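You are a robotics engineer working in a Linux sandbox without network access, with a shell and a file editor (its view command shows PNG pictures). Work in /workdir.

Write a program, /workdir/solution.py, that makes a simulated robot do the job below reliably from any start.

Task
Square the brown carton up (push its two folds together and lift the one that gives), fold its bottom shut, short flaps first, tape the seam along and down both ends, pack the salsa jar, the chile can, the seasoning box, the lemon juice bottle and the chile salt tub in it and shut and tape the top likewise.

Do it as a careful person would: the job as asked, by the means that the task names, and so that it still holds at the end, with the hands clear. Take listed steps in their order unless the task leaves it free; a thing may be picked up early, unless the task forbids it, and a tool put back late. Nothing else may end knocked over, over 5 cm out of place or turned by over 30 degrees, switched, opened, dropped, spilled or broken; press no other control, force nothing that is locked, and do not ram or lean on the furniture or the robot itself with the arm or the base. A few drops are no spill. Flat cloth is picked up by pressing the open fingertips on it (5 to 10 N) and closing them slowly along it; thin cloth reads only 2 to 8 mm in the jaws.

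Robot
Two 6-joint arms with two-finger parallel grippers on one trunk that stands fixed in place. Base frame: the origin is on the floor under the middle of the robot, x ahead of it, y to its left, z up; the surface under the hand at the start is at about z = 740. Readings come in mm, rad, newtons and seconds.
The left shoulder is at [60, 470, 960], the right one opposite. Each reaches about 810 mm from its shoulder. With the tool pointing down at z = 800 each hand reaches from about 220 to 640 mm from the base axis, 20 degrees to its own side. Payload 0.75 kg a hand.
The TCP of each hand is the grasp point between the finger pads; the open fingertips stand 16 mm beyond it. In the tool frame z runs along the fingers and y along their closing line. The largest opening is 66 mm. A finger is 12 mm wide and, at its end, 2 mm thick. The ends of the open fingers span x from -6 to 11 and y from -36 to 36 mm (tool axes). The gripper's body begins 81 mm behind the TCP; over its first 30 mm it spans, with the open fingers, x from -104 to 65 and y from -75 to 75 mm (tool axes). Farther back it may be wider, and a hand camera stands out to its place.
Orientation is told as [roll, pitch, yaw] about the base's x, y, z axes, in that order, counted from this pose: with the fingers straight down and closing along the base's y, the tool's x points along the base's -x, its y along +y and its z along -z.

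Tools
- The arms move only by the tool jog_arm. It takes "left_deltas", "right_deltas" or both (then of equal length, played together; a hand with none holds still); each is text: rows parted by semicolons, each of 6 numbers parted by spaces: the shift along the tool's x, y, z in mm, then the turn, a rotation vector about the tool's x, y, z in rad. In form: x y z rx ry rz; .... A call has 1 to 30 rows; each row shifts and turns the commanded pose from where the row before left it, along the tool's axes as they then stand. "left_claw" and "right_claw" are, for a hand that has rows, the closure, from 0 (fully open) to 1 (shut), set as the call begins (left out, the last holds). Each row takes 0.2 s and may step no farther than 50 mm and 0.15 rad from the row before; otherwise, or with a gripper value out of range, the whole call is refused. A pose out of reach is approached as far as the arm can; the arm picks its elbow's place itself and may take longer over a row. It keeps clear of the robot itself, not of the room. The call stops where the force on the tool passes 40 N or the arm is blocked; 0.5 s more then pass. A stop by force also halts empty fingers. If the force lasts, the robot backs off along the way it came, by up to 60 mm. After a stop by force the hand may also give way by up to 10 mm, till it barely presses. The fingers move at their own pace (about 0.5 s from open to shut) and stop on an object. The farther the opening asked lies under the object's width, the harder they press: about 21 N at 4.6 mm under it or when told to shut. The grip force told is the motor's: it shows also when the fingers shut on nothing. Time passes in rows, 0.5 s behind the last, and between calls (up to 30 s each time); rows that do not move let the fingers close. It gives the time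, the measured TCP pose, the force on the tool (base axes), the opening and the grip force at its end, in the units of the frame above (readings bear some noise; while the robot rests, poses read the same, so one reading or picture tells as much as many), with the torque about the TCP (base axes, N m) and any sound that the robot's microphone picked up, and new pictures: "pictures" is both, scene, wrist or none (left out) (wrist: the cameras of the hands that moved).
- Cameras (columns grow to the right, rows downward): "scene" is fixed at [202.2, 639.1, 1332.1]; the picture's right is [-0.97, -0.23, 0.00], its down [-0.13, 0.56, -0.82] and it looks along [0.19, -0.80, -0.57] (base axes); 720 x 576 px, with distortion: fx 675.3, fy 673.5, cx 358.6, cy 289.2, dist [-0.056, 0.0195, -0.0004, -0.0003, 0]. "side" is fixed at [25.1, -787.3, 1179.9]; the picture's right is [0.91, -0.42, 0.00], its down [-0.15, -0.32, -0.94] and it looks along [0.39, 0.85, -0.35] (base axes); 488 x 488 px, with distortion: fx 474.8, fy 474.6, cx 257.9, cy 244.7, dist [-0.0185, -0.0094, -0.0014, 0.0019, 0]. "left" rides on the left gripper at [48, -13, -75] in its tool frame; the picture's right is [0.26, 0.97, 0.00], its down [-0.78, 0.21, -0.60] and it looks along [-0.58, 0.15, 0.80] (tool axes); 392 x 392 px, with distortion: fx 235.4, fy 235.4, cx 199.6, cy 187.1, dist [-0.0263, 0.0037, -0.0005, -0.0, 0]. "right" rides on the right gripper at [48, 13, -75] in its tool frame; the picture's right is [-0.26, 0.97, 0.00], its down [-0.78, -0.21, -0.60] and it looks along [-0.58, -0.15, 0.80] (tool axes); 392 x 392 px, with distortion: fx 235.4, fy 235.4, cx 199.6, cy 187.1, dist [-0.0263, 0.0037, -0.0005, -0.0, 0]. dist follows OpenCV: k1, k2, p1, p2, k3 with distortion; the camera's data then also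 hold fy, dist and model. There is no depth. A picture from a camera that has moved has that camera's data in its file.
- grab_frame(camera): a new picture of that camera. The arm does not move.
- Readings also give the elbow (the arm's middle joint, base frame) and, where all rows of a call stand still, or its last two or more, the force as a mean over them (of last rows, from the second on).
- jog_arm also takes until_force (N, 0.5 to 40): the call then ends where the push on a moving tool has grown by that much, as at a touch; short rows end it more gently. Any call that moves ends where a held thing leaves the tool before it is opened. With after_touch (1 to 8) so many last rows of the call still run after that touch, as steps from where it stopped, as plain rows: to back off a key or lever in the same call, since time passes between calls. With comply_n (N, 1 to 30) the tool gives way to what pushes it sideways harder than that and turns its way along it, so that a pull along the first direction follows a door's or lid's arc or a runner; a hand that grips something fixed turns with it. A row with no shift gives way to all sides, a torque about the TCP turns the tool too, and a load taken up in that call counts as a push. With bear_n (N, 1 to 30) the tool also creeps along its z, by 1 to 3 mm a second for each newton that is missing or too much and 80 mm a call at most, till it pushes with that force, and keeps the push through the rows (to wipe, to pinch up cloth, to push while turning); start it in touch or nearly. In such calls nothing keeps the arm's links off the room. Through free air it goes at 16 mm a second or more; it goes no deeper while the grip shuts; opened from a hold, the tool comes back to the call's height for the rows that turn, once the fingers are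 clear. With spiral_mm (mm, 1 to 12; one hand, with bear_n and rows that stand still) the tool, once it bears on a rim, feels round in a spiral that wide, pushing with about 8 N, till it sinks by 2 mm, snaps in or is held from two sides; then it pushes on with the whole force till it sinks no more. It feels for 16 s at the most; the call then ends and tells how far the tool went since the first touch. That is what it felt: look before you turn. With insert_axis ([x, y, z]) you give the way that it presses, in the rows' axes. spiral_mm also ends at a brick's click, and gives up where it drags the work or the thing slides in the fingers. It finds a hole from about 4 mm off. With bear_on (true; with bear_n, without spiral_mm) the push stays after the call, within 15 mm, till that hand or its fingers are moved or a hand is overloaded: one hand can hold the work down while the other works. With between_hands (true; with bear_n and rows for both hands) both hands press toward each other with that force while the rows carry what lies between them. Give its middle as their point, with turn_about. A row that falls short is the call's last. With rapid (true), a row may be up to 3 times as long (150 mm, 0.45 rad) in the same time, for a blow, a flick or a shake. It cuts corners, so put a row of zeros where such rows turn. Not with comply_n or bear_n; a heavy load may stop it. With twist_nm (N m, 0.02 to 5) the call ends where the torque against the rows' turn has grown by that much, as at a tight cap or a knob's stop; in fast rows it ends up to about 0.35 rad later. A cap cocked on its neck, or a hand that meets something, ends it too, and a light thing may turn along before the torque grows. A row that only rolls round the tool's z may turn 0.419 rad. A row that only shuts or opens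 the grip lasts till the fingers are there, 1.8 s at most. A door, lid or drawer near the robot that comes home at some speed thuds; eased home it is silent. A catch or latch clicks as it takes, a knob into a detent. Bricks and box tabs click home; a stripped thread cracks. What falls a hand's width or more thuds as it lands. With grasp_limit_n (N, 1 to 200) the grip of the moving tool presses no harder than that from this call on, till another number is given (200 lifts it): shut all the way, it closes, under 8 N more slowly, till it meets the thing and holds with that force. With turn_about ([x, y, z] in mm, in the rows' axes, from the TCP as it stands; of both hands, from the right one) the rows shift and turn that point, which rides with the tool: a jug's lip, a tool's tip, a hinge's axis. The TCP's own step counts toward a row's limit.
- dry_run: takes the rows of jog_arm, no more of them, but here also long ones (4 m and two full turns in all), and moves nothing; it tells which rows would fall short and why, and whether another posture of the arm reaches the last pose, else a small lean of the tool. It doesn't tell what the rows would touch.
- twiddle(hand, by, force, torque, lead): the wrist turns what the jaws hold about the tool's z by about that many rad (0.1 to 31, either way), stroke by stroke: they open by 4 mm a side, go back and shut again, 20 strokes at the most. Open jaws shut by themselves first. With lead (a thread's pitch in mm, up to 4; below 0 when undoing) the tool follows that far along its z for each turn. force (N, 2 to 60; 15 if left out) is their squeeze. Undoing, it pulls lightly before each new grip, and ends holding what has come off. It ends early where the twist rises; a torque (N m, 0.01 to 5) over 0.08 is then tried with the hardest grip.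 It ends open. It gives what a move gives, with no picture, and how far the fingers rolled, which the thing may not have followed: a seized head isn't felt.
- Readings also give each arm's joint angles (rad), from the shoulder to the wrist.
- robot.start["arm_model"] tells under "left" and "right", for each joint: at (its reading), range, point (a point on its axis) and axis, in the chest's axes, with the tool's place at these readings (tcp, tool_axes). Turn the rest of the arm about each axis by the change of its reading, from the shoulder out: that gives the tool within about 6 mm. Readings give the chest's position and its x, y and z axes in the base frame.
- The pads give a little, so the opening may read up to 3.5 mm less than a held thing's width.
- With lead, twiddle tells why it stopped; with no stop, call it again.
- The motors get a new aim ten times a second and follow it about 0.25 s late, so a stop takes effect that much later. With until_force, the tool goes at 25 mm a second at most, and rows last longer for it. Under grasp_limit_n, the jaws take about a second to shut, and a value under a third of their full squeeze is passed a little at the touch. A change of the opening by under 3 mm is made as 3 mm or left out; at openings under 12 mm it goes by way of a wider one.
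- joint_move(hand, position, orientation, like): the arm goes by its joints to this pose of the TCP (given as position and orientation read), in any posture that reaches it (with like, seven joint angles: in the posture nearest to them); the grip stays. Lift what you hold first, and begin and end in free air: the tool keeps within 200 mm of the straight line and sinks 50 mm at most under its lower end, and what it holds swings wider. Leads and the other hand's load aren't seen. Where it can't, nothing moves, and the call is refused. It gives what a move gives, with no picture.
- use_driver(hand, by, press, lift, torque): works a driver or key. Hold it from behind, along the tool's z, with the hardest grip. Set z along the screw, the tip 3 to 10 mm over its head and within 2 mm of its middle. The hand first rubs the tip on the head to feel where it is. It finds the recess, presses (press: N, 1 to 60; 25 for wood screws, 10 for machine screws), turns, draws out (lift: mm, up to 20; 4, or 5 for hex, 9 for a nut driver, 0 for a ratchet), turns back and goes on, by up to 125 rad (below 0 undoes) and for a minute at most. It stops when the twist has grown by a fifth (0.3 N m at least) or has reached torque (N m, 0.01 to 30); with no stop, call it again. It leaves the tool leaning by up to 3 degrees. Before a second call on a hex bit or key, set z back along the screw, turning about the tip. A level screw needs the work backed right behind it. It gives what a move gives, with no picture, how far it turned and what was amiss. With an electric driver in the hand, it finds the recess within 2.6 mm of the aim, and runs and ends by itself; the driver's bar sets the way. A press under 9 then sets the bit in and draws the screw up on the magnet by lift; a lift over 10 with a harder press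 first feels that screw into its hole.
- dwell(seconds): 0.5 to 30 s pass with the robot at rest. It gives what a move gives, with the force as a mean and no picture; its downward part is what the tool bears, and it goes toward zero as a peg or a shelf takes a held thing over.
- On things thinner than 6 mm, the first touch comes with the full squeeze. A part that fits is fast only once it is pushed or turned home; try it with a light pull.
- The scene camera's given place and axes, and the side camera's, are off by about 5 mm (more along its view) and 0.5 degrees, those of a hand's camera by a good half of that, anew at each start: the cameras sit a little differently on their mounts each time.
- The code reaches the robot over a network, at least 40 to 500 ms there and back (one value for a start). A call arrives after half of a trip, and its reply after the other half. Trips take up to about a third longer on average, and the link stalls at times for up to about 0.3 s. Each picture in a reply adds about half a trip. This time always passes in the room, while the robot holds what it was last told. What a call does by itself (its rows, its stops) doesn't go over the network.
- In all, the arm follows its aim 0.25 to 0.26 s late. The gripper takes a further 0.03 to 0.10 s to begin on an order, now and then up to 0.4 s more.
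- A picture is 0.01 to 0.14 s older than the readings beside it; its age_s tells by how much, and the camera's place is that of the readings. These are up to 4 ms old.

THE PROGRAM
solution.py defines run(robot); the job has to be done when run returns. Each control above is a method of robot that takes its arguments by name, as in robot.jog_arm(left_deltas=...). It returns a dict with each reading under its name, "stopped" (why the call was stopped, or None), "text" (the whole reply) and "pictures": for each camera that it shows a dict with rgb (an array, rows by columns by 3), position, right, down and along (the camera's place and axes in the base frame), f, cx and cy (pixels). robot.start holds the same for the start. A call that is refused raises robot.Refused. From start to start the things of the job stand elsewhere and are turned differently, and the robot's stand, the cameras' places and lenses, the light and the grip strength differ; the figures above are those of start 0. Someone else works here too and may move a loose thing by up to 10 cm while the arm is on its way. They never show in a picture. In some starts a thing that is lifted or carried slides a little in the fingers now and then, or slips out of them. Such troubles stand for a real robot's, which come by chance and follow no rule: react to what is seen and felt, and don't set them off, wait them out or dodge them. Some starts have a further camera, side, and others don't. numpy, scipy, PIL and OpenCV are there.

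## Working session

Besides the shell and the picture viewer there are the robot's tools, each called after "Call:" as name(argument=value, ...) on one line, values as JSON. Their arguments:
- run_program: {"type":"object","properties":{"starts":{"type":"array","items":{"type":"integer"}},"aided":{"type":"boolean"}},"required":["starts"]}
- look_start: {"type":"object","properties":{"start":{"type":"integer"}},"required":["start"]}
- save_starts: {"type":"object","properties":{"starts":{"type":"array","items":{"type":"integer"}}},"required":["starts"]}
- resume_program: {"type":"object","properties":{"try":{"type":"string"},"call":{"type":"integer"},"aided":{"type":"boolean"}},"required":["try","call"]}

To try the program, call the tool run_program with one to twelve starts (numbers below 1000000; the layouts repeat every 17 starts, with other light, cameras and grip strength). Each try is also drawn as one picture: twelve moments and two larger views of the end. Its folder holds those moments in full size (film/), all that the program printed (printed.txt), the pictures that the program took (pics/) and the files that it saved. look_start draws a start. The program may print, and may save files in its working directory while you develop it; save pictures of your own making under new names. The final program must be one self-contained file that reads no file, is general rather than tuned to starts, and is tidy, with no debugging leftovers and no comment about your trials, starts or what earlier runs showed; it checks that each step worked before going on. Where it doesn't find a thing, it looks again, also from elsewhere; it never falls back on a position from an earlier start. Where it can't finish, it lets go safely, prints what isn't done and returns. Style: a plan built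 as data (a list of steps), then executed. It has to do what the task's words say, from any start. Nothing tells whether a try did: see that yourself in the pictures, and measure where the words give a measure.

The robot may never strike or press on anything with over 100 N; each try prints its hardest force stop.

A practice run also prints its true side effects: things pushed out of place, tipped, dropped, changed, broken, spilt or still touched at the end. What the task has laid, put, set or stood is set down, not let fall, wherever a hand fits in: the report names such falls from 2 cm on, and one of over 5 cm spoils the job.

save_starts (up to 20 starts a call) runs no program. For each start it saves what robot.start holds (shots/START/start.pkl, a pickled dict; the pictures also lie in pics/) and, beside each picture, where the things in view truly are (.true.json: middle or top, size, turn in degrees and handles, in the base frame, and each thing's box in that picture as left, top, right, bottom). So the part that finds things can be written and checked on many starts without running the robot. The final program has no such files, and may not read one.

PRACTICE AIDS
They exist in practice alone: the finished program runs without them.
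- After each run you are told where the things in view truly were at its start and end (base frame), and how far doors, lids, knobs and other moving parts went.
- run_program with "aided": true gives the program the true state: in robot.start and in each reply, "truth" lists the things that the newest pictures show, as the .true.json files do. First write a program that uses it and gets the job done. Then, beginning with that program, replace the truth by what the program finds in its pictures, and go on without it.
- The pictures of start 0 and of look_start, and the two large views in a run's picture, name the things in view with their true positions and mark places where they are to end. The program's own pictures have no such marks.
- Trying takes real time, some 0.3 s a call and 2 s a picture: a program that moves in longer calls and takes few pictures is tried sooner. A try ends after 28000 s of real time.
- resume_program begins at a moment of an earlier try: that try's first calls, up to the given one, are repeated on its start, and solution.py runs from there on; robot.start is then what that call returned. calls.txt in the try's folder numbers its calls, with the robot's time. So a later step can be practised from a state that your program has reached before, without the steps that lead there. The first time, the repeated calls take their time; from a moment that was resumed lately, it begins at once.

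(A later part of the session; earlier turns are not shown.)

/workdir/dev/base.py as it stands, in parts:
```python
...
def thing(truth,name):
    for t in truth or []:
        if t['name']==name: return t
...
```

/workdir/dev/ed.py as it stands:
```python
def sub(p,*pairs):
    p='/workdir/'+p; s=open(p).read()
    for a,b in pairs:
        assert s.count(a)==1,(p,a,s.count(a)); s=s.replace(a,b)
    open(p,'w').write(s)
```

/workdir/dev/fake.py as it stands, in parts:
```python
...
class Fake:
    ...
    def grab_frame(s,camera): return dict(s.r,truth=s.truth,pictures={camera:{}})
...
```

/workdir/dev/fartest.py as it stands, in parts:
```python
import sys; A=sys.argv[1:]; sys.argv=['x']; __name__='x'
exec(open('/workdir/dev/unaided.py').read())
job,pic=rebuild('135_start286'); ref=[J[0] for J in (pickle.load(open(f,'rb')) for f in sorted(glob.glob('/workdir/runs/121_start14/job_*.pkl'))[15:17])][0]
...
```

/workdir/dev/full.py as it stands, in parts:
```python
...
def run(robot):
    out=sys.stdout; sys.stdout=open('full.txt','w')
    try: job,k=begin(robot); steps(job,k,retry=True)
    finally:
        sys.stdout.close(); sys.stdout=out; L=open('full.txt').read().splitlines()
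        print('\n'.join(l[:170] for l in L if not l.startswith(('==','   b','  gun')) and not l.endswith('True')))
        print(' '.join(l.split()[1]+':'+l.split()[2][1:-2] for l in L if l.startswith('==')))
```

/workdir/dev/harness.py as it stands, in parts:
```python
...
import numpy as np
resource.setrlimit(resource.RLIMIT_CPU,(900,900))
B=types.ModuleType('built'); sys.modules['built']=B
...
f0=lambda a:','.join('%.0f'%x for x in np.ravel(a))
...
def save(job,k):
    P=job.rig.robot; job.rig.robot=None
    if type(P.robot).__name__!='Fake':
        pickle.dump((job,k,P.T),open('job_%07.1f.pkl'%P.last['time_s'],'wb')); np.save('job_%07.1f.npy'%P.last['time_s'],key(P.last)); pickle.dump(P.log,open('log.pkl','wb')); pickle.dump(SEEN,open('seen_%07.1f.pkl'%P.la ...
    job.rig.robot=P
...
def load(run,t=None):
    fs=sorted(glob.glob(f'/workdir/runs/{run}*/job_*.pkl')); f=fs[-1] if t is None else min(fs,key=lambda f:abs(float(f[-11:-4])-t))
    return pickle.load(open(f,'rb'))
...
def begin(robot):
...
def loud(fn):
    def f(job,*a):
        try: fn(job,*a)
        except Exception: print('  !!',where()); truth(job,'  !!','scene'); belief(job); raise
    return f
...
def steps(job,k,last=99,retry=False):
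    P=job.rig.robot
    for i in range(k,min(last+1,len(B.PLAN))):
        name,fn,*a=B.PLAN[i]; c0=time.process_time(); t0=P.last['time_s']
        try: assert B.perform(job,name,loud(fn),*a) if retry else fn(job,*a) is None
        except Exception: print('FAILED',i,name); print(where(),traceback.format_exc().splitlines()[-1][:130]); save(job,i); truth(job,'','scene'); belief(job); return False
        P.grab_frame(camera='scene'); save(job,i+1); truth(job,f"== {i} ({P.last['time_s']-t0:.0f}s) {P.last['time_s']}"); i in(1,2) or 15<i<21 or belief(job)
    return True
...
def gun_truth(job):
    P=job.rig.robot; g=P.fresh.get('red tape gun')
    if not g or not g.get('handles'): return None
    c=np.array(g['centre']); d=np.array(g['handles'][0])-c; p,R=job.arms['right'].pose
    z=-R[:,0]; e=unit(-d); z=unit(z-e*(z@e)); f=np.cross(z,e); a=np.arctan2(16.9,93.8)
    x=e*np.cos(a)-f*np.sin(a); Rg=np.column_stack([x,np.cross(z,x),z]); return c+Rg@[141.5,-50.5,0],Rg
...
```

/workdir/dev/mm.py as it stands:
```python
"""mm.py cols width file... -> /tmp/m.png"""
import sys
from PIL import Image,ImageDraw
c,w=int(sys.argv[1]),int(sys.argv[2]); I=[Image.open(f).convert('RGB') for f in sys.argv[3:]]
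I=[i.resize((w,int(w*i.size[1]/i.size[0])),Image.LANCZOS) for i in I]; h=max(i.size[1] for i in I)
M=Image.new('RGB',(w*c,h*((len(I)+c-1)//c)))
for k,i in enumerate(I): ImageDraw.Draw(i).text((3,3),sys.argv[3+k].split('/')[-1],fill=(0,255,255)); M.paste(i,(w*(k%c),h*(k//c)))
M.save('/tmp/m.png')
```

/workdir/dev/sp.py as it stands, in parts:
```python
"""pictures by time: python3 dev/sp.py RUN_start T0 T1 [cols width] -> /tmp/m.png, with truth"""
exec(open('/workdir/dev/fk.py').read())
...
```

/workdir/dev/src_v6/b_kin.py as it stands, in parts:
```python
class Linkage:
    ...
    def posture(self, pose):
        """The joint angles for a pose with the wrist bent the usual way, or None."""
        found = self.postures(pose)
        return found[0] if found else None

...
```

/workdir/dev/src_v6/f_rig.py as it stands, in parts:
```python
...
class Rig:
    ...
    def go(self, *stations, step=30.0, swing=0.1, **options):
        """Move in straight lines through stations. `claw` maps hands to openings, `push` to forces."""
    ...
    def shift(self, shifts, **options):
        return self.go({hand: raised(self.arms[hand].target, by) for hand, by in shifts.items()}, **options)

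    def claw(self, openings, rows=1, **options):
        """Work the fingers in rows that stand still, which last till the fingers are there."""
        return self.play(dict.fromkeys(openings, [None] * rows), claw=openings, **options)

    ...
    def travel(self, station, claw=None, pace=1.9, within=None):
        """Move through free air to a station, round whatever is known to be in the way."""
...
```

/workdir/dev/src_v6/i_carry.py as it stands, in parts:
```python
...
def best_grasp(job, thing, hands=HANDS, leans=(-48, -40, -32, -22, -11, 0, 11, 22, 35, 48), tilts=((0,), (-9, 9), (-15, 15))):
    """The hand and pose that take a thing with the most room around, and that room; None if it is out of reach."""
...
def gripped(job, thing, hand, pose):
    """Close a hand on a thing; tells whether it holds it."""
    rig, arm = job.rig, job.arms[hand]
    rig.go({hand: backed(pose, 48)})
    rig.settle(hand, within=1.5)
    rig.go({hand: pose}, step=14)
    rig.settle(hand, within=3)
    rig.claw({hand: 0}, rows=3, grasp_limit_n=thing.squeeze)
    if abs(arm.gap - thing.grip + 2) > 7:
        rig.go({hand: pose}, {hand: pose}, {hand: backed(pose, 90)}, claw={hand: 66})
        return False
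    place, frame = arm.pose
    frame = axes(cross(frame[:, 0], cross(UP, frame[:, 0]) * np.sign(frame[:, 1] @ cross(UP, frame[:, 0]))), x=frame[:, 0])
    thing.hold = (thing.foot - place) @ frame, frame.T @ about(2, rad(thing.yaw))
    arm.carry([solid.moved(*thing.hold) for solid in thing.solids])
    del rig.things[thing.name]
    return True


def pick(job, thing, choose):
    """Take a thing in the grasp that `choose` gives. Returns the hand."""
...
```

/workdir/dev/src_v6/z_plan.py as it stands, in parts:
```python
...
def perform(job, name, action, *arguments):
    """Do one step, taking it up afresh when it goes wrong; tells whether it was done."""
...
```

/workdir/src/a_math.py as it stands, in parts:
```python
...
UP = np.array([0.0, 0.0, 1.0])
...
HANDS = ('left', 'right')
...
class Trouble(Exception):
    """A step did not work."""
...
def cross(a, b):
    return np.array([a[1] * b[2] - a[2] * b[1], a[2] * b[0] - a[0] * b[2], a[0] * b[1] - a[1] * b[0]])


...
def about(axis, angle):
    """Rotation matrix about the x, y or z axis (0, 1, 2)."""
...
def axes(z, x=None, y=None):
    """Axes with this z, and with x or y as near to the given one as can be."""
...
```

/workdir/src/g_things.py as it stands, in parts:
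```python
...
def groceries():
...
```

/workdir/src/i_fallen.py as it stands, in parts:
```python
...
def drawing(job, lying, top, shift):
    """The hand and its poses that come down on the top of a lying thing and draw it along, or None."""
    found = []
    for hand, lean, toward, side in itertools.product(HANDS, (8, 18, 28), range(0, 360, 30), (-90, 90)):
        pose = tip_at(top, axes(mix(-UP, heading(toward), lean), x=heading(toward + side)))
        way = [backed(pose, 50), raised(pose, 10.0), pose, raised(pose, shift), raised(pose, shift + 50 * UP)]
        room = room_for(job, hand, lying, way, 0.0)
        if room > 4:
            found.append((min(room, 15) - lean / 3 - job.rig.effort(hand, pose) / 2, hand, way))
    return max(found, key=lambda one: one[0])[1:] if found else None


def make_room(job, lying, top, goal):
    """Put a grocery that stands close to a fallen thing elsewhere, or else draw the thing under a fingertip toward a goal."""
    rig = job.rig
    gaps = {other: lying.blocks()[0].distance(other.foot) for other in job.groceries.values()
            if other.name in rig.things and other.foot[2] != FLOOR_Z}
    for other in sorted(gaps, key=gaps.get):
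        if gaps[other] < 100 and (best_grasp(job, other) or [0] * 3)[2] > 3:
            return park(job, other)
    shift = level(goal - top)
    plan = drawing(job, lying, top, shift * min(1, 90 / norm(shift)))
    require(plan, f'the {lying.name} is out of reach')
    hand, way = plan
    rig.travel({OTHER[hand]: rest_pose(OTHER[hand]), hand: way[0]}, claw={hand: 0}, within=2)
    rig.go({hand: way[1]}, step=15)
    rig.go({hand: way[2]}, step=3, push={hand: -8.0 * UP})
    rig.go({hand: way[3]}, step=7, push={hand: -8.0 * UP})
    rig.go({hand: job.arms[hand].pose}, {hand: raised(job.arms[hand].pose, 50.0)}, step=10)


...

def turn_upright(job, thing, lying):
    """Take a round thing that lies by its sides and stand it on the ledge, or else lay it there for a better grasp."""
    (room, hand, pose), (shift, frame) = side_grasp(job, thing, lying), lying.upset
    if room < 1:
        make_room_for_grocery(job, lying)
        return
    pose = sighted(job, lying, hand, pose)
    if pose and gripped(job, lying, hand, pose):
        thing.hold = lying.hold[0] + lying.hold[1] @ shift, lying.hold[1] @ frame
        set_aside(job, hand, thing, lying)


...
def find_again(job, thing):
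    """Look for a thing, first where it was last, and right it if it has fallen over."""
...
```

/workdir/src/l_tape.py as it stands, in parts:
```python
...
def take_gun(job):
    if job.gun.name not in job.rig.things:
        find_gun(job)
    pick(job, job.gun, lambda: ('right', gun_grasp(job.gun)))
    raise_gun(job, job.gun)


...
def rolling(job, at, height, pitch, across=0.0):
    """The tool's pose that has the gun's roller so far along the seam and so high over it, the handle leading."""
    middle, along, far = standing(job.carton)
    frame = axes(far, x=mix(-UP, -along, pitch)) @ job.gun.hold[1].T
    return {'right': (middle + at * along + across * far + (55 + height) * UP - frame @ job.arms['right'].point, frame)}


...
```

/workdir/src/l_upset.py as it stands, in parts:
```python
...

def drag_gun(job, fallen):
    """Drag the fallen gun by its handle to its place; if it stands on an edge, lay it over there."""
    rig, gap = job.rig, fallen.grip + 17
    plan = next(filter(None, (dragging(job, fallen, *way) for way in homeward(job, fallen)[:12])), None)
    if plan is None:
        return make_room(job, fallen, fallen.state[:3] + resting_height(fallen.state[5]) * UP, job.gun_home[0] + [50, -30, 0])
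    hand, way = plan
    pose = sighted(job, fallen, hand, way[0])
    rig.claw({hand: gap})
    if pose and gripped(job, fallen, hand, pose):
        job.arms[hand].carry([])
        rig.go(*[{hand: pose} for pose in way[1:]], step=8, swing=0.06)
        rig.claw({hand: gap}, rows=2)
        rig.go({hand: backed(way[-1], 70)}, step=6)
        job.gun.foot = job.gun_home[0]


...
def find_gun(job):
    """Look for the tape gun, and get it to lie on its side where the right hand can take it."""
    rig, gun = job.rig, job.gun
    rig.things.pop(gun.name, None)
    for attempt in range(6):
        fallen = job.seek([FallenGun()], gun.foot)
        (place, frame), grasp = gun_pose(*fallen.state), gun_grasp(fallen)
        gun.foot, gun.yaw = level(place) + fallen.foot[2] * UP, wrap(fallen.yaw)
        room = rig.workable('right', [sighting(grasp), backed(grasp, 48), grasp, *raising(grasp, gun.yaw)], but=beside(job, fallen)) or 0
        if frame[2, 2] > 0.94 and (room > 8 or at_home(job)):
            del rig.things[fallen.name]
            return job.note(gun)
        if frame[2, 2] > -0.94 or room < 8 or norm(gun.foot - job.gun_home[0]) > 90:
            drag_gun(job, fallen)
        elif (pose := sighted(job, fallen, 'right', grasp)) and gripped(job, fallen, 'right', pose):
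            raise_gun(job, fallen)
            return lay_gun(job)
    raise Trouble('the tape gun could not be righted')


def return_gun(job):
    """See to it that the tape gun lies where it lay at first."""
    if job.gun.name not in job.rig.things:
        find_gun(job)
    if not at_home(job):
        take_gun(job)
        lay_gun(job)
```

```bash
cd /workdir; cat > /tmp/e.py <<'EOF'
exec(open('/workdir/dev/ed.py').read())
sub('src/i_fallen.py',("itertools.product(HANDS, (8, 18, 28), range","itertools.product(HANDS, (8, 18, 28, 38, 46), range"))
sub('src/i_carry.py',('''    frame = axes(cross(frame[:, 0], cross(UP, frame[:, 0]) * np.sign(frame[:, 1] @ cross(UP, frame[:, 0]))), x=frame[:, 0])
''','''    if thing.upset[1][2, 2] > 0.9:
        frame = axes(cross(frame[:, 0], cross(UP, frame[:, 0]) * np.sign(frame[:, 1] @ cross(UP, frame[:, 0]))), x=frame[:, 0])
'''))
sub('dev/harness.py',("(900,900)","(1300,1300)"))
EOF
python3 /tmp/e.py; cat > solution.py <<'EOF'
import sys; sys.path.insert(0,'/workdir/dev')
from harness import *
def run(robot):
    T0=time.time(); out=sys.stdout; sys.stdout=open('full.txt','w')
    try: job,k=begin(robot); ok=steps(job,k,10,retry=True)
    finally: sys.stdout.close(); sys.stdout=out
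    print('\n'.join(l[:170] for l in open('full.txt').read().splitlines() if l.startswith(('Trouble','FAILED'))))
    if not ok: return
    P,rig=job.rig.robot,job.rig; rng=np.random.default_rng(int(job.gun.foot[0]*10))
    def tell(name):
        f=getattr(B,name)
        def g(job,*a):
            s=[f0(x.state) if hasattr(x,'state') else f0([*x.foot,x.yaw]) for x in a if isinstance(x,B.Thing)]
            print('  ',name,'t=%.0f'%P.last['time_s'],s[-1:]); return f(job,*a)
        setattr(B,name,g)
    for n in ('drag_gun','make_room','raise_gun','turn_upright','tip_up','park'): tell(n)
    def drop(height):
        rig.go(rolling(job,145,-40,30),rolling(job,152,height,37),step=12); rig.claw({'right':27},rows=3); rig.claw({'right':0}); raise Trouble('practice drop')
    real=B.run_tape
    def once(job,across):
        real(job,across); B.run_tape=real; job.strip_unchecked=True; drop(37)
    B.run_tape=once
    def report(tag,ok,name='red tape gun'):
        P.grab_frame(camera='scene'); g=P.T.get(name,{}); save(job,12)
        print(tag,ok,'t=%.0f'%P.last['time_s'],'true',g.get('centre'),g.get('yaw'),g.get('tilt'),'home',f0(job.gun_home[0]),'real %.0f cpu %.0f'%(time.time()-T0,time.process_time())); return ok
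    if not report('tape',B.perform(job,'tape',loud(B.tape_half))): return
    for n in range(2):
        todo=[1]
        def again(job):
            if todo:
                todo.pop(); B.take_gun(job); rig.travel(rolling(job,155,70,40),pace=.8); rig.go(rolling(job,152,rng.uniform(15,60),37),step=12)
                rig.claw({'right':27},rows=3); rig.claw({'right':0}); raise Trouble('practice drop')
            B.return_gun(job)
        if time.time()-T0>1150 or not report('drop',B.perform(job,'drop',again)): return
    far=[t for t in job.groceries.values() if t.foot[2]==740 and not t.period]
    if far and time.time()-T0<1200:
        t=min(far,key=lambda t:abs(t.foot[1])); todo=[1]
        def topple(job):
            if todo:
                todo.pop(); h=B.pick(job,t,lambda:B.best_grasp(job,t)); p,R=job.arms[h].target; rig.shift({h:35.}); rig.go({h:(p+35*UP,R@about(0,.5))} if rig.posture(h,(p+35*UP,R@about(0,.5))) is not None else {h:(p+35*UP,R@about(0,-.5))})
                rig.claw({h:66}); rig.shift({h:40.}); rig.claw({h:0}); raise Trouble('practice drop')
            if t.name not in rig.things: B.find_again(job,t)
        report(t.name,B.perform(job,'topple',topple),t.name)
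EOF
cp solution.py dev/droptest.py; timeout 20 python3 -c "import solution"
```

```text
(no output)
```

Call:
run_program(starts=[120,159,286,213], aided=true)

```text
start 120: the program ran to its end; ended at 756 s after 448 calls; force stops 0; side effects: kit salsa is still touched; kit chiles is still touched; picture: runs/136_start120/film.png
truly, at the start (base frame, mm): brown carton middle [409.0, -49.0, 742.0], turned -110.0 degrees; salsa jar middle [309.0, 146.0, 778.0], turned -176.0 degrees; brown carton inside top [365.0, -33.0, 813.0], turned -110.0 degrees; chile can middle [450.0, 123.0, 770.0], turned -90.0 degrees; seasoning box middle [581.0, -74.0, 779.0], turned 74.0 degrees; lemon juice bottle middle [585.0, 187.0, 782.0], turned 59.0 degrees; chile salt tub middle [597.0, -172.0, 781.0], turned 27.0 degrees; brown carton left bottom flap middle [341.0, 13.0, 748.0], turned to 0.0 degrees (shut 90.0, open 0.0); brown carton back bottom flap middle [278.0, -151.0, 751.0], turned to 0.0 degrees (shut 90.0, open 0.0); brown carton back wall middle [361.0, -181.0, 751.0], turned to 178.0 degrees (shut 90.0, open 0.0); brown carton right bottom flap middle [269.0, -185.0, 744.0], turned to -0.0 degrees (shut 90.0, open 0.0); brown carton front bottom flap middle [325.0, -19.0, 742.0], turned to 0.0 degrees (shut 90.0, open 0.0); brown carton right wall middle [349.0, -214.0, 744.0], turned to 2.0 degrees (shut 90.0, open 0.0); brown carton back top flap middle [445.0, -211.0, 751.0], turned to 0.0 degrees (shut 90.0, open 0.0); brown carton left wall middle [421.0, -16.0, 748.0], turned to 2.0 degrees (shut 90.0, open 0.0); brown carton right top flap middle [429.0, -243.0, 744.0], turned to -0.0 degrees (shut 90.0, open 0.0)
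truly, at the end (base frame, mm): brown carton middle [244.0, 256.0, 864.0], turned -67.0 degrees; salsa jar middle [112.0, 189.0, 871.0], turned 124.0 degrees; brown carton inside top [310.0, 284.0, 911.0], turned -67.0 degrees; chile can middle [24.0, 191.0, 863.0], turned 117.0 degrees; seasoning box middle [581.0, -74.0, 779.0], turned 74.0 degrees; lemon juice bottle middle [585.0, 187.0, 782.0], turned 59.0 degrees; chile salt tub middle [597.0, -172.0, 781.0], turned 27.0 degrees; brown carton left bottom flap middle [282.0, 349.0, 913.0], turned to 90.0 degrees (shut 90.0, open 0.0); brown carton front bottom flap middle [277.0, 270.0, 917.0], turned to 90.3 degrees (shut 90.0, open 0.0); brown carton back bottom flap middle [344.0, 298.0, 917.0], turned to 90.3 degrees (shut 90.0, open 0.0); brown carton right bottom flap middle [339.0, 218.0, 913.0], turned to 90.0 degrees (shut 90.0, open 0.0); brown carton left wall middle [269.0, 382.0, 864.0], turned to 89.5 degrees (shut 90.0, open 0.0); brown carton right wall middle [353.0, 186.0, 864.0], turned to 89.5 degrees (shut 90.0, open 0.0); brown carton left top flap middle [269.0, 382.0, 779.0], turned to 0.5 degrees (shut 90.0, open 0.0); brown carton front top flap middle [245.0, 256.0, 775.0], turned to 0.2 degrees (shut 90.0, open 0.0); brown carton right top flap middle [353.0, 185.0, 779.0], turned to -0.2 degrees (shut 90.0, open 0.0)
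truly, parts that move: brown carton left bottom flap turns from 90 (shut) to 0 (open) degrees: 0 at the start, 0 to 159.1 on the way, 90 at the end; brown carton back bottom flap turns from 90 (shut) to 0 (open) degrees: 0 at the start, -13 to 90.3 on the way, 90.3 at the end; brown carton back wall turns from 90 (shut) to 0 (open) degrees: 178 at the start, 45 to 178 on the way, 90.5 at the end; brown carton right bottom flap turns from 90 (shut) to 0 (open) degrees: -0 at the start, -0 to 163.1 on the way, 90 at the end; brown carton front bottom flap turns from 90 (shut) to 0 (open) degrees: 0 at the start, 0 to 90.3 on the way, 90.3 at the end; brown carton right wall turns from 90 (shut) to 0 (open) degrees: 2 at the start, 2 to 135 on the way, 89.5 at the end; brown carton back top flap turns from 90 (shut) to 0 (open) degrees: 0 at the start, -0.1 to 1.1 on the way, 0.1 at the end; brown carton left wall turns from 90 (shut) to 0 (open) degrees: 2 at the start, 2 to 135 on the way, 89.5 at the end

   raise_gun t=291 ['445,-384,740,5']
  fit t=307 0.48 n345 True
   348.9 heard: snap, thud
  !! l_tape:197, in tape_half / File "solution:21, in once / File "solution:18, in drop / 
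  !! t=350 C 243,26,864 y-85 t90 a=89 BB=90 FB=90 LB=90 RB=90
   b 237,-2,864 y-84 a=89 BB=90 FB=90 LB=91 RB=91
Trouble in the step "tape": practice drop
   drag_gun t=405 ['309,-199,785,-13,-23,-22']
  not taped
   raise_gun t=507 ['438,-382,740,7']
  not taped
   raise_gun t=592 ['449,-381,740,5']
tape True t=666 true [455.0, -381.0, 769.0] 5.0 0 home 448,-382,740 real 1016 cpu 164
   raise_gun t=673 ['445,-381,740,5']
   687.7 heard: thud
Trouble in the step "drop": practice drop
  fit t=696 0.23 n402 False
Trouble in the step "drop": the carton was not found again
  fit t=707 0.20 n520 False
Trouble in the step "drop": the carton was not found again
  fit t=717 0.21 n365 False
Trouble in the step "drop": the carton was not found again
  fit t=728 0.20 n374 False
Trouble in the step "drop": the carton was not found again
  fit t=738 0.20 n504 False
Trouble in the step "drop": the carton was not found again
  fit t=748 0.20 n518 False
Trouble in the step "drop": the carton was not found again
drop False t=756 true [418.0, -12.0, 767.0] -95.0 176 home 448,-382,740 real 1131 cpu 183

start 159: the program ran to its end; ended at 798 s after 367 calls; force stops 0; side effects: kit salsa is still touched; kit chiles is still touched; kit mix is still touched; kit juice is still touched; picture: runs/136_start159/film.png
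truly, at the start (base frame, mm): brown carton middle [315.0, 25.0, 742.0], turned -90.0 degrees; salsa jar middle [312.0, 266.0, 778.0], turned 62.0 degrees; brown carton inside top [268.0, 25.0, 813.0], turned -90.0 degrees; chile can middle [320.0, 184.0, 770.0], turned -88.0 degrees; seasoning box middle [506.0, 81.0, 779.0], turned -143.0 degrees; lemon juice bottle middle [441.0, 161.0, 782.0], turned 164.0 degrees; chile salt tub middle [530.0, -193.0, 781.0], turned 100.0 degrees; brown carton left top flap middle [400.0, 60.0, 748.0], turned to 0.0 degrees (shut 90.0, open 0.0); brown carton left wall middle [315.0, 60.0, 748.0], turned to 2.0 degrees (shut 90.0, open 0.0); brown carton front top flap middle [404.0, 25.0, 742.0], turned to 0.0 degrees (shut 90.0, open 0.0); brown carton back wall middle [315.0, -115.0, 751.0], turned to 178.0 degrees (shut 90.0, open 0.0); brown carton left bottom flap middle [230.0, 60.0, 748.0], turned to 0.0 degrees (shut 90.0, open 0.0); brown carton back bottom flap middle [226.0, -115.0, 751.0], turned to 0.0 degrees (shut 90.0, open 0.0); brown carton front bottom flap middle [226.0, 25.0, 742.0], turned to 0.0 degrees (shut 90.0, open 0.0); brown carton right wall middle [315.0, -150.0, 744.0], turned to 2.0 degrees (shut 90.0, open 0.0); brown carton back top flap middle [404.0, -115.0, 751.0], turned to 0.0 degrees (shut 90.0, open 0.0)
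truly, at the end (base frame, mm): brown carton middle [235.0, 205.0, 864.0], turned -63.0 degrees; salsa jar middle [104.0, 293.0, 871.0], turned -29.0 degrees; brown carton inside top [298.0, 238.0, 911.0], turned -63.0 degrees; chile can middle [104.0, 189.0, 863.0], turned -148.0 degrees; seasoning box middle [-77.0, 184.0, 872.0], turned -113.0 degrees; lemon juice bottle middle [14.0, 186.0, 875.0], turned 107.0 degrees; chile salt tub middle [530.0, -193.0, 781.0], turned 100.0 degrees; brown carton left bottom flap middle [266.0, 298.0, 913.0], turned to 90.1 degrees (shut 90.0, open 0.0); brown carton back bottom flap middle [333.0, 249.0, 917.0], turned to 90.3 degrees (shut 90.0, open 0.0); brown carton front bottom flap middle [266.0, 221.0, 917.0], turned to 90.3 degrees (shut 90.0, open 0.0); brown carton left wall middle [251.0, 330.0, 864.0], turned to 87.7 degrees (shut 90.0, open 0.0); brown carton right bottom flap middle [333.0, 173.0, 913.0], turned to 90.1 degrees (shut 90.0, open 0.0); brown carton back wall middle [365.0, 266.0, 864.0], turned to 92.3 degrees (shut 90.0, open 0.0); brown carton left top flap middle [251.0, 330.0, 779.0], turned to 0.5 degrees (shut 90.0, open 0.0); brown carton right wall middle [349.0, 140.0, 864.0], turned to 87.7 degrees (shut 90.0, open 0.0); brown carton back top flap middle [365.0, 266.0, 775.0], turned to 0.0 degrees (shut 90.0, open 0.0)
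truly, parts that move: brown carton left top flap turns from 90 (shut) to 0 (open) degrees: 0 at the start, 0 to 0.6 on the way, 0.5 at the end; brown carton left wall turns from 90 (shut) to 0 (open) degrees: 2 at the start, 2 to 135 on the way, 87.7 at the end; brown carton front top flap turns from 90 (shut) to 0 (open) degrees: 0 at the start, -0.2 to 1.5 on the way, 1.2 at the end; brown carton back wall turns from 90 (shut) to 0 (open) degrees: 178 at the start, 45 to 178 on the way, 92.3 at the end; brown carton left bottom flap turns from 90 (shut) to 0 (open) degrees: 0 at the start, 0 to 165.3 on the way, 90.1 at the end; brown carton back bottom flap turns from 90 (shut) to 0 (open) degrees: 0 at the start, -10.6 to 90.3 on the way, 90.3 at the end; brown carton front bottom flap turns from 90 (shut) to 0 (open) degrees: 0 at the start, -0.2 to 90.3 on the way, 90.3 at the end; brown carton right wall turns from 90 (shut) to 0 (open) degrees: 2 at the start, 2 to 135 on the way, 87.7 at the end

   raise_gun t=425 ['352,-334,740,5']
   494.5 heard: thud
  !! l_tape:197, in tape_half / File "solution:21, in once / File "solution:18, in drop / 
  !! t=496 C 235,20,864 y-84 t90 a=88 BB=90 FB=90 LB=90 RB=90
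   b 231,14,864 y-86 a=88 BB=90 FB=90 LB=91 RB=91
Trouble in the step "tape": practice drop
   drag_gun t=562 ['293,-199,793,-76,-48,-85']
tape True t=670 true [347.0, -334.0, 769.0] 0.0 0 home 354,-333,740 real 992 cpu 132
   raise_gun t=683 ['343,-336,740,-0']
   700.4 heard: thud
Trouble in the step "drop": practice drop
  fit t=712 0.36 n751 False
Trouble in the step "drop": the carton was not found again
  fit t=727 0.28 n751 False
Trouble in the step "drop": the carton was not found again
  fit t=742 0.28 n744 False
Trouble in the step "drop": the carton was not found again
  fit t=757 0.30 n753 False
Trouble in the step "drop": the carton was not found again
  fit t=772 0.30 n748 False
Trouble in the step "drop": the carton was not found again
  fit t=786 0.28 n744 False
Trouble in the step "drop": the carton was not found again
drop False t=797 true [347.0, -334.0, 769.0] 0.0 0 home 354,-333,740 real 1151 cpu 151

start 286: the program ran to its end; ended at 726 s after 378 calls; force stops 0; side effects: kit salsa is still touched; kit chiles is still touched; kit mix is still touched; picture: runs/136_start286/film.png
truly, at the start (base frame, mm): brown carton middle [353.0, -3.0, 742.0], turned -94.0 degrees; salsa jar middle [268.0, 252.0, 778.0], turned 36.0 degrees; brown carton inside top [306.0, 0.0, 813.0], turned -94.0 degrees; chile can middle [548.0, 206.0, 770.0], turned -91.0 degrees; seasoning box middle [560.0, 72.0, 779.0], turned 2.0 degrees; lemon juice bottle middle [546.0, -39.0, 782.0], turned 98.0 degrees; chile salt tub middle [576.0, -148.0, 781.0], turned 159.0 degrees; brown carton back wall middle [342.0, -143.0, 751.0], turned to 178.0 degrees (shut 90.0, open 0.0); brown carton back bottom flap middle [254.0, -136.0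, 751.0], turned to 0.0 degrees (shut 90.0, open 0.0); brown carton right wall middle [339.0, -178.0, 744.0], turned to 2.0 degrees (shut 90.0, open 0.0); brown carton back top flap middle [431.0, -149.0, 751.0], turned to 0.0 degrees (shut 90.0, open 0.0); brown carton right bottom flap middle [255.0, -171.0, 744.0], turned to -0.0 degrees (shut 90.0, open 0.0); brown carton right top flap middle [424.0, -184.0, 744.0], turned to -0.0 degrees (shut 90.0, open 0.0); brown carton front bottom flap middle [264.0, 4.0, 742.0], turned to 0.0 degrees (shut 90.0, open 0.0); brown carton left wall middle [355.0, 32.0, 748.0], turned to 2.0 degrees (shut 90.0, open 0.0); brown carton front top flap middle [441.0, -10.0, 742.0], turned to 0.0 degrees (shut 90.0, open 0.0)
truly, at the end (base frame, mm): brown carton middle [230.0, 211.0, 864.0], turned -86.0 degrees; salsa jar middle [106.0, 294.0, 871.0], turned -24.0 degrees; brown carton inside top [301.0, 217.0, 911.0], turned -86.0 degrees; chile can middle [104.0, 186.0, 863.0], turned -32.0 degrees; seasoning box middle [15.0, 186.0, 872.0], turned 31.0 degrees; lemon juice bottle middle [546.0, -39.0, 782.0], turned 98.0 degrees; chile salt tub middle [576.0, -148.0, 781.0], turned 159.0 degrees; brown carton left bottom flap middle [296.0, 286.0, 913.0], turned to 90.7 degrees (shut 90.0, open 0.0); brown carton front bottom flap middle [265.0, 214.0, 917.0], turned to 90.4 degrees (shut 90.0, open 0.0); brown carton back bottom flap middle [338.0, 217.0, 917.0], turned to 90.3 degrees (shut 90.0, open 0.0); brown carton left wall middle [294.0, 322.0, 864.0], turned to 89.1 degrees (shut 90.0, open 0.0); brown carton right bottom flap middle [307.0, 145.0, 913.0], turned to 90.5 degrees (shut 90.0, open 0.0); brown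 carton back wall middle [373.0, 220.0, 864.0], turned to 90.9 degrees (shut 90.0, open 0.0); brown carton right wall middle [310.0, 109.0, 864.0], turned to 89.1 degrees (shut 90.0, open 0.0); brown carton front top flap middle [231.0, 211.0, 775.0], turned to 1.4 degrees (shut 90.0, open 0.0); brown carton back top flap middle [373.0, 220.0, 775.0], turned to -0.1 degrees (shut 90.0, open 0.0)
truly, parts that move: brown carton back wall turns from 90 (shut) to 0 (open) degrees: 178 at the start, 45 to 178 on the way, 90.9 at the end; brown carton back bottom flap turns from 90 (shut) to 0 (open) degrees: 0 at the start, -12.8 to 90.3 on the way, 90.3 at the end; brown carton right wall turns from 90 (shut) to 0 (open) degrees: 2 at the start, 2 to 135 on the way, 89.1 at the end; brown carton back top flap turns from 90 (shut) to 0 (open) degrees: 0 at the start, -0.2 to 1.8 on the way, -0.1 at the end; brown carton right bottom flap turns from 90 (shut) to 0 (open) degrees: -0 at the start, -0 to 161.4 on the way, 90.5 at the end; brown carton right top flap turns from 90 (shut) to 0 (open) degrees: -0 at the start, -0.1 to -0 on the way, -0.1 at the end; brown carton front bottom flap turns from 90 (shut) to 0 (open) degrees: 0 at the start, 0 to 90.4 on the way, 90.4 at the end; brown carton left wall turns from 90 (shut) to 0 (open) degrees: 2 at the start, 2 to 135 on the way, 89.1 at the end

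   raise_gun t=352 ['407,-334,740,5']
   412.9 heard: thud
  !! l_tape:197, in tape_half / File "solution:21, in once / File "solution:18, in drop / 
  !! t=414 C 235,30,864 y-89 t90 a=89 BB=90 FB=90 LB=91 RB=91
   b 229,23,864 y-89 a=88 BB=90 FB=90 LB=91 RB=91
Trouble in the step "tape": practice drop
   drag_gun t=470 ['246,-232,792,-60,-34,-37']
   drag_gun t=527 ['247,-232,792,-59,-35,-36']
tape True t=626 true [403.0, -329.0, 769.0] 5.0 0 home 408,-330,740 real 1035 cpu 255
   raise_gun t=635 ['404,-328,740,6']
   649.8 heard: thud
Trouble in the step "drop": practice drop
  fit t=659 0.37 n724 False
Trouble in the step "drop": the carton was not found again
  fit t=671 0.37 n723 False
Trouble in the step "drop": the carton was not found again
  fit t=683 0.37 n723 False
Trouble in the step "drop": the carton was not found again
  fit t=694 0.37 n721 False
Trouble in the step "drop": the carton was not found again
  fit t=706 0.37 n728 False
Trouble in the step "drop": the carton was not found again
  fit t=717 0.34 n697 False
Trouble in the step "drop": the carton was not found again
drop False t=726 true [253.0, -44.0, 789.0] -79.0 90 home 408,-330,740 real 1160 cpu 273

start 213: the program ran to its end; ended at 801 s after 339 calls; force stops 0; side effects: kit chiles is still touched; kit mix is still touched; picture: runs/136_start213/film.png
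truly, at the start (base frame, mm): brown carton middle [385.0, 51.0, 742.0], turned -95.0 degrees; salsa jar middle [518.0, 269.0, 778.0], turned 72.0 degrees; brown carton inside top [338.0, 54.0, 813.0], turned -95.0 degrees; chile can middle [366.0, 254.0, 770.0], turned 158.0 degrees; seasoning box middle [575.0, 175.0, 779.0], turned 48.0 degrees; lemon juice bottle middle [564.0, 2.0, 782.0], turned 40.0 degrees; chile salt tub middle [543.0, -96.0, 781.0], turned 77.0 degrees; brown carton back wall middle [374.0, -89.0, 751.0], turned to 178.0 degrees (shut 90.0, open 0.0); brown carton back bottom flap middle [286.0, -82.0, 751.0], turned to 0.0 degrees (shut 90.0, open 0.0); brown carton right wall middle [372.0, -124.0, 744.0], turned to 2.0 degrees (shut 90.0, open 0.0); brown carton right bottom flap middle [287.0, -117.0, 744.0], turned to -0.0 degrees (shut 90.0, open 0.0); brown carton back top flap middle [463.0, -96.0, 751.0], turned to 0.0 degrees (shut 90.0, open 0.0); brown carton front bottom flap middle [297.0, 58.0, 742.0], turned to 0.0 degrees (shut 90.0, open 0.0); red tape gun middle [406.0, -283.0, 769.0], turned 5.0 degrees; brown carton left wall middle [388.0, 86.0, 748.0], turned to 2.0 degrees (shut 90.0, open 0.0); brown carton left bottom flap middle [303.0, 92.0, 748.0], turned to 0.0 degrees (shut 90.0, open 0.0)
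truly, at the end (base frame, mm): brown carton middle [240.0, 29.0, 864.0], turned -85.0 degrees; salsa jar middle [518.0, 269.0, 778.0], turned 72.0 degrees; brown carton inside top [311.0, 34.0, 911.0], turned -85.0 degrees; chile can middle [109.0, 259.0, 863.0], turned 66.0 degrees; seasoning box middle [20.0, 188.0, 872.0], turned 77.0 degrees; lemon juice bottle middle [564.0, 2.0, 782.0], turned 40.0 degrees; chile salt tub middle [543.0, -96.0, 781.0], turned 77.0 degrees; brown carton left bottom flap middle [305.0, 103.0, 913.0], turned to 90.1 degrees (shut 90.0, open 0.0); brown carton front bottom flap middle [275.0, 31.0, 917.0], turned to 90.3 degrees (shut 90.0, open 0.0); brown carton left wall middle [303.0, 139.0, 864.0], turned to 88.4 degrees (shut 90.0, open 0.0); brown carton right bottom flap middle [318.0, -38.0, 913.0], turned to 90.1 degrees (shut 90.0, open 0.0); brown carton back bottom flap middle [348.0, 34.0, 917.0], turned to 90.3 degrees (shut 90.0, open 0.0); brown carton right wall middle [320.0, -74.0, 864.0], turned to 88.4 degrees (shut 90.0, open 0.0); brown carton back wall middle [383.0, 36.0, 864.0], turned to 91.6 degrees (shut 90.0, open 0.0); brown carton left top flap middle [303.0, 139.0, 779.0], turned to 0.2 degrees (shut 90.0, open 0.0); brown carton right top flap middle [320.0, -74.0, 779.0], turned to -0.0 degrees (shut 90.0, open 0.0)
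truly, parts that move: brown carton back wall turns from 90 (shut) to 0 (open) degrees: 178 at the start, 45 to 178 on the way, 91.6 at the end; brown carton back bottom flap turns from 90 (shut) to 0 (open) degrees: 0 at the start, -9.9 to 90.3 on the way, 90.3 at the end; brown carton right wall turns from 90 (shut) to 0 (open) degrees: 2 at the start, 2 to 135 on the way, 88.4 at the end; brown carton right bottom flap turns from 90 (shut) to 0 (open) degrees: -0 at the start, -0 to 160.5 on the way, 90.1 at the end; brown carton back top flap turns from 90 (shut) to 0 (open) degrees: 0 at the start, -0.2 to 1 on the way, 0.3 at the end; brown carton front bottom flap turns from 90 (shut) to 0 (open) degrees: 0 at the start, 0 to 90.4 on the way, 90.3 at the end; brown carton left wall turns from 90 (shut) to 0 (open) degrees: 2 at the start, 2 to 135 on the way, 88.4 at the end; brown carton left bottom flap turns from 90 (shut) to 0 (open) degrees: 0 at the start, 0 to 166.2 on the way, 90.1 at the end

   raise_gun t=342 ['400,-284,740,5']
   402.7 heard: thud, thud
  !! l_tape:197, in tape_half / File "solution:21, in once / File "solution:18, in drop / 
  !! t=404 C 240,22,864 y-86 t90 a=88 BB=90 FB=90 LB=90 RB=90
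   b 233,17,864 y-87 a=88 BB=90 FB=90 LB=91 RB=91
Trouble in the step "tape": practice drop
   drag_gun t=619 ['362,31,850,-140,-17,-119']
   make_room t=619 ['362,31,850,-140,-17,-119']
Trouble in taking stock: the fallen tape gun is out of reach
   drag_gun t=684 ['285,-251,768,-64,-2,4']
   make_room t=684 ['285,-251,768,-64,-2,4']
   raise_gun t=769 ['343,-247,740,-64']
tape True t=800 true [405.0, -282.0, 769.0] 4.0 0 home 402,-282,740 real 1371 cpu 473
```

```bash
cd /workdir; cat dev/sp.py; sed -n 75,150p src/k_fold.py; cat > /tmp/c.py <<'EOF'
import sys; sys.path.insert(0,'/workdir/dev')
from harness import *
from PIL import Image
def seen(run): return [p for f in sorted(glob.glob(f'/workdir/runs/{run}/seen_*.pkl'))[-3:] for p in pickle.load(open(f,'rb'))]
ims=[]
for run,sel in (('136_start120',lambda p:(350<p.time<372 and p.camera=='scene') or (480<p.time<503 or 565<p.time<588 or 655<p.time<667) and p.camera=='right' or 690<p.time<700 and p.camera=='scene'),('136_start213',lambda p:404<p.time<625 and p.camera in('right','left') or 404<p.time<415 and p.camera=='scene')):
    for p in seen(run):
        if sel(p): im=cv2.resize(p.rgb,(260,260)); cv2.putText(im,f'{run[-3:]} {p.time:.0f} {p.camera}',(3,14),0,.5,(0,255,255),1); ims.append(im)
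ims+=[ims[0]*0]*(-len(ims)%6); Image.fromarray(np.vstack([np.hstack(ims[k:k+6]) for k in range(0,len(ims),6)])).save('/tmp/m.png')
EOF
python3 /tmp/c.py
```

```text
"""pictures by time: python3 dev/sp.py RUN_start T0 T1 [cols width] -> /tmp/m.png, with truth"""
exec(open('/workdir/dev/fk.py').read())
from PIL import Image
def seen(run,t0,t1): return [p for f in sorted(glob.glob(f'/workdir/runs/{run}*/seen_*')) if float(f[-11:-4])>=t0 for p in pickle.load(open(f,'rb')) if t0<=p.time<=t1]
if __name__=='__main__' and 'sp.py' in sys.argv[0]:
    fs=[]
    for i,p in enumerate(seen(sys.argv[1],float(sys.argv[2]),float(sys.argv[3]))):
        f=f'/tmp/{p.time:.0f}{p.camera}.png'; Image.fromarray(p.rgb).save(f); fs.append(f); c=p.truth.get('brown carton')
        print(f[5:-4],c and (f0(c['centre']),c['yaw']),' '.join(f"{''.join(x[0] for x in n.split()[2:4]).upper()}={t['now']:.0f}" for n,t in sorted(p.truth.items()) if 'flap' in n))
    os.system(f"python3 /workdir/dev/mm.py {' '.join(sys.argv[4:6]) or '4 380'} "+' '.join(fs))
    rig, carton = job.rig, job.carton
    goal = BENCH + 16 * (carton.middle[2] < LEDGE_Z) * abs(heading(bearing(carton.frame[:, 0]) + swing)[0]) * AHEAD
    stages = [Carton(carton.middle + share * level(goal - carton.middle), about(2, rad(swing * share)) @ carton.frame,
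                     {**carton.angles, 'walls': angle}) for share, angle in zip(np.linspace(0, 1, len(walls)), walls)]
    first, last = stages[0], stages[-1]
    folded = min(carton.angles[flap] for flap in long_flaps(carton).values()) > 30
    holds = ((28, 24), (40, 24), (30, 37)) if folded else ((50, 24), (60, 24), (41, 37))

    def way(corner, style):
        return ([straddling(first, corner, style, 45, 45), straddling(first, corner, style, 14, 7)]
                + [straddling(stage, corner, style, -4) for stage in stages]
                + [straddling(last, corner, style, 12, 8), straddling(last, corner, style, 45, 55)])

    def best_way(hand, corner):
        """The way with the most room; the high hold serves only where the ledge is too near for the others."""
        found = [(-100, 0, -100, [])]
        for (lean, height), camera in itertools.product(holds, (-1, 1)):
            poses = way(corner, (lean, camera, height))
            room = rig.workable(hand, poses, 54, ['carton'])
            if room is not None:
                guard = rig.guard_room(hand, poses, 54)
                found.append((min(guard, 10), -height, min(room, guard, 25) - rig.effort(hand, poses[0]) / 2, poses))
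        return max(found, key=lambda one: one[:3])[2:]

    choices = [(-100, None)]
    for corner in np.array(corners):
        leftward = np.mean([straddling(stage, corner, (0, 1, 0), 0)[0][1] - stage.middle[1] for stage in stages])
        if leftward > 40:
            (left, lefts), (right, rights) = best_way('left', corner), best_way('right', -corner)
            choices.append((min(left, right) + leftward / 20, [dict(zip(HANDS, poses)) for poses in zip(lefts, rights)]))
    room, stations = max(choices, key=lambda choice: choice[0])
    if room < -10:
        return False
    rig.travel(stations[0], claw=dict.fromkeys(HANDS, 54))
    rig.go(stations[1], step=14)
    rig.go(stations[2], *stations[2:-2], step=9)
    rig.go(*stations[-2:], step=16)
    job.believe(last)
    return True


def slide(job, swing):
    """Lead the standing carton to the bench and turn it by a swing, or by as much of it as the hands reach."""
    corners, walls = list(itertools.product((-1, 1), repeat=2)), [job.carton.angles['walls']] * 7
    require(any(cage(job, share * swing, walls, corners) for share in (1, 0.85, 0.6, 0.3, 0.15, 0)), 'the carton is out of reach')
    job.observe()


def true_up(job):
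    """Squeeze the sharp corners of the standing carton together until it rests square."""
    for peak in (118, 126, 132, None):
        begin = job.carton.angles['walls']
        if begin > 84:
            return
        require(peak, 'the standing carton does not stay square')
        swing = wrap(-85 - bearing(job.carton.frame[:, 0]), 180)
        if abs(swing) > 20:
            slide(job, swing)
            swing = wrap(-85 - bearing(job.carton.frame[:, 0]), 180)
        walls = [begin, begin + 10, 100, 112, peak, peak, peak, 112, 100, 86]
        require(cage(job, swing, walls, [(1, 1), (-1, -1)]), 'the sharp corners of the carton are out of reach')
        job.observe({'walls': (60, 104)})


def centre(job, end=None):
    """Bring the standing carton to the bench with its seam across, and with a given end or the nearest at the right."""
    end = end or right_end(job.carton)
    for attempt in range(8):
        swing = wrap(-90 - bearing(end * job.carton.frame[:, 0]))
        if np.abs((BENCH - job.carton.middle)[:2] / [22, 50]).max() < 1 and abs(swing) < 8:
            return
        slide(job, swing if abs(swing) < 110 else swing % 360 / 2 if abs(swing) > 150 else swing / 2)
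    raise Trouble('the carton could not be slid into place')


def turn_round(job):
```

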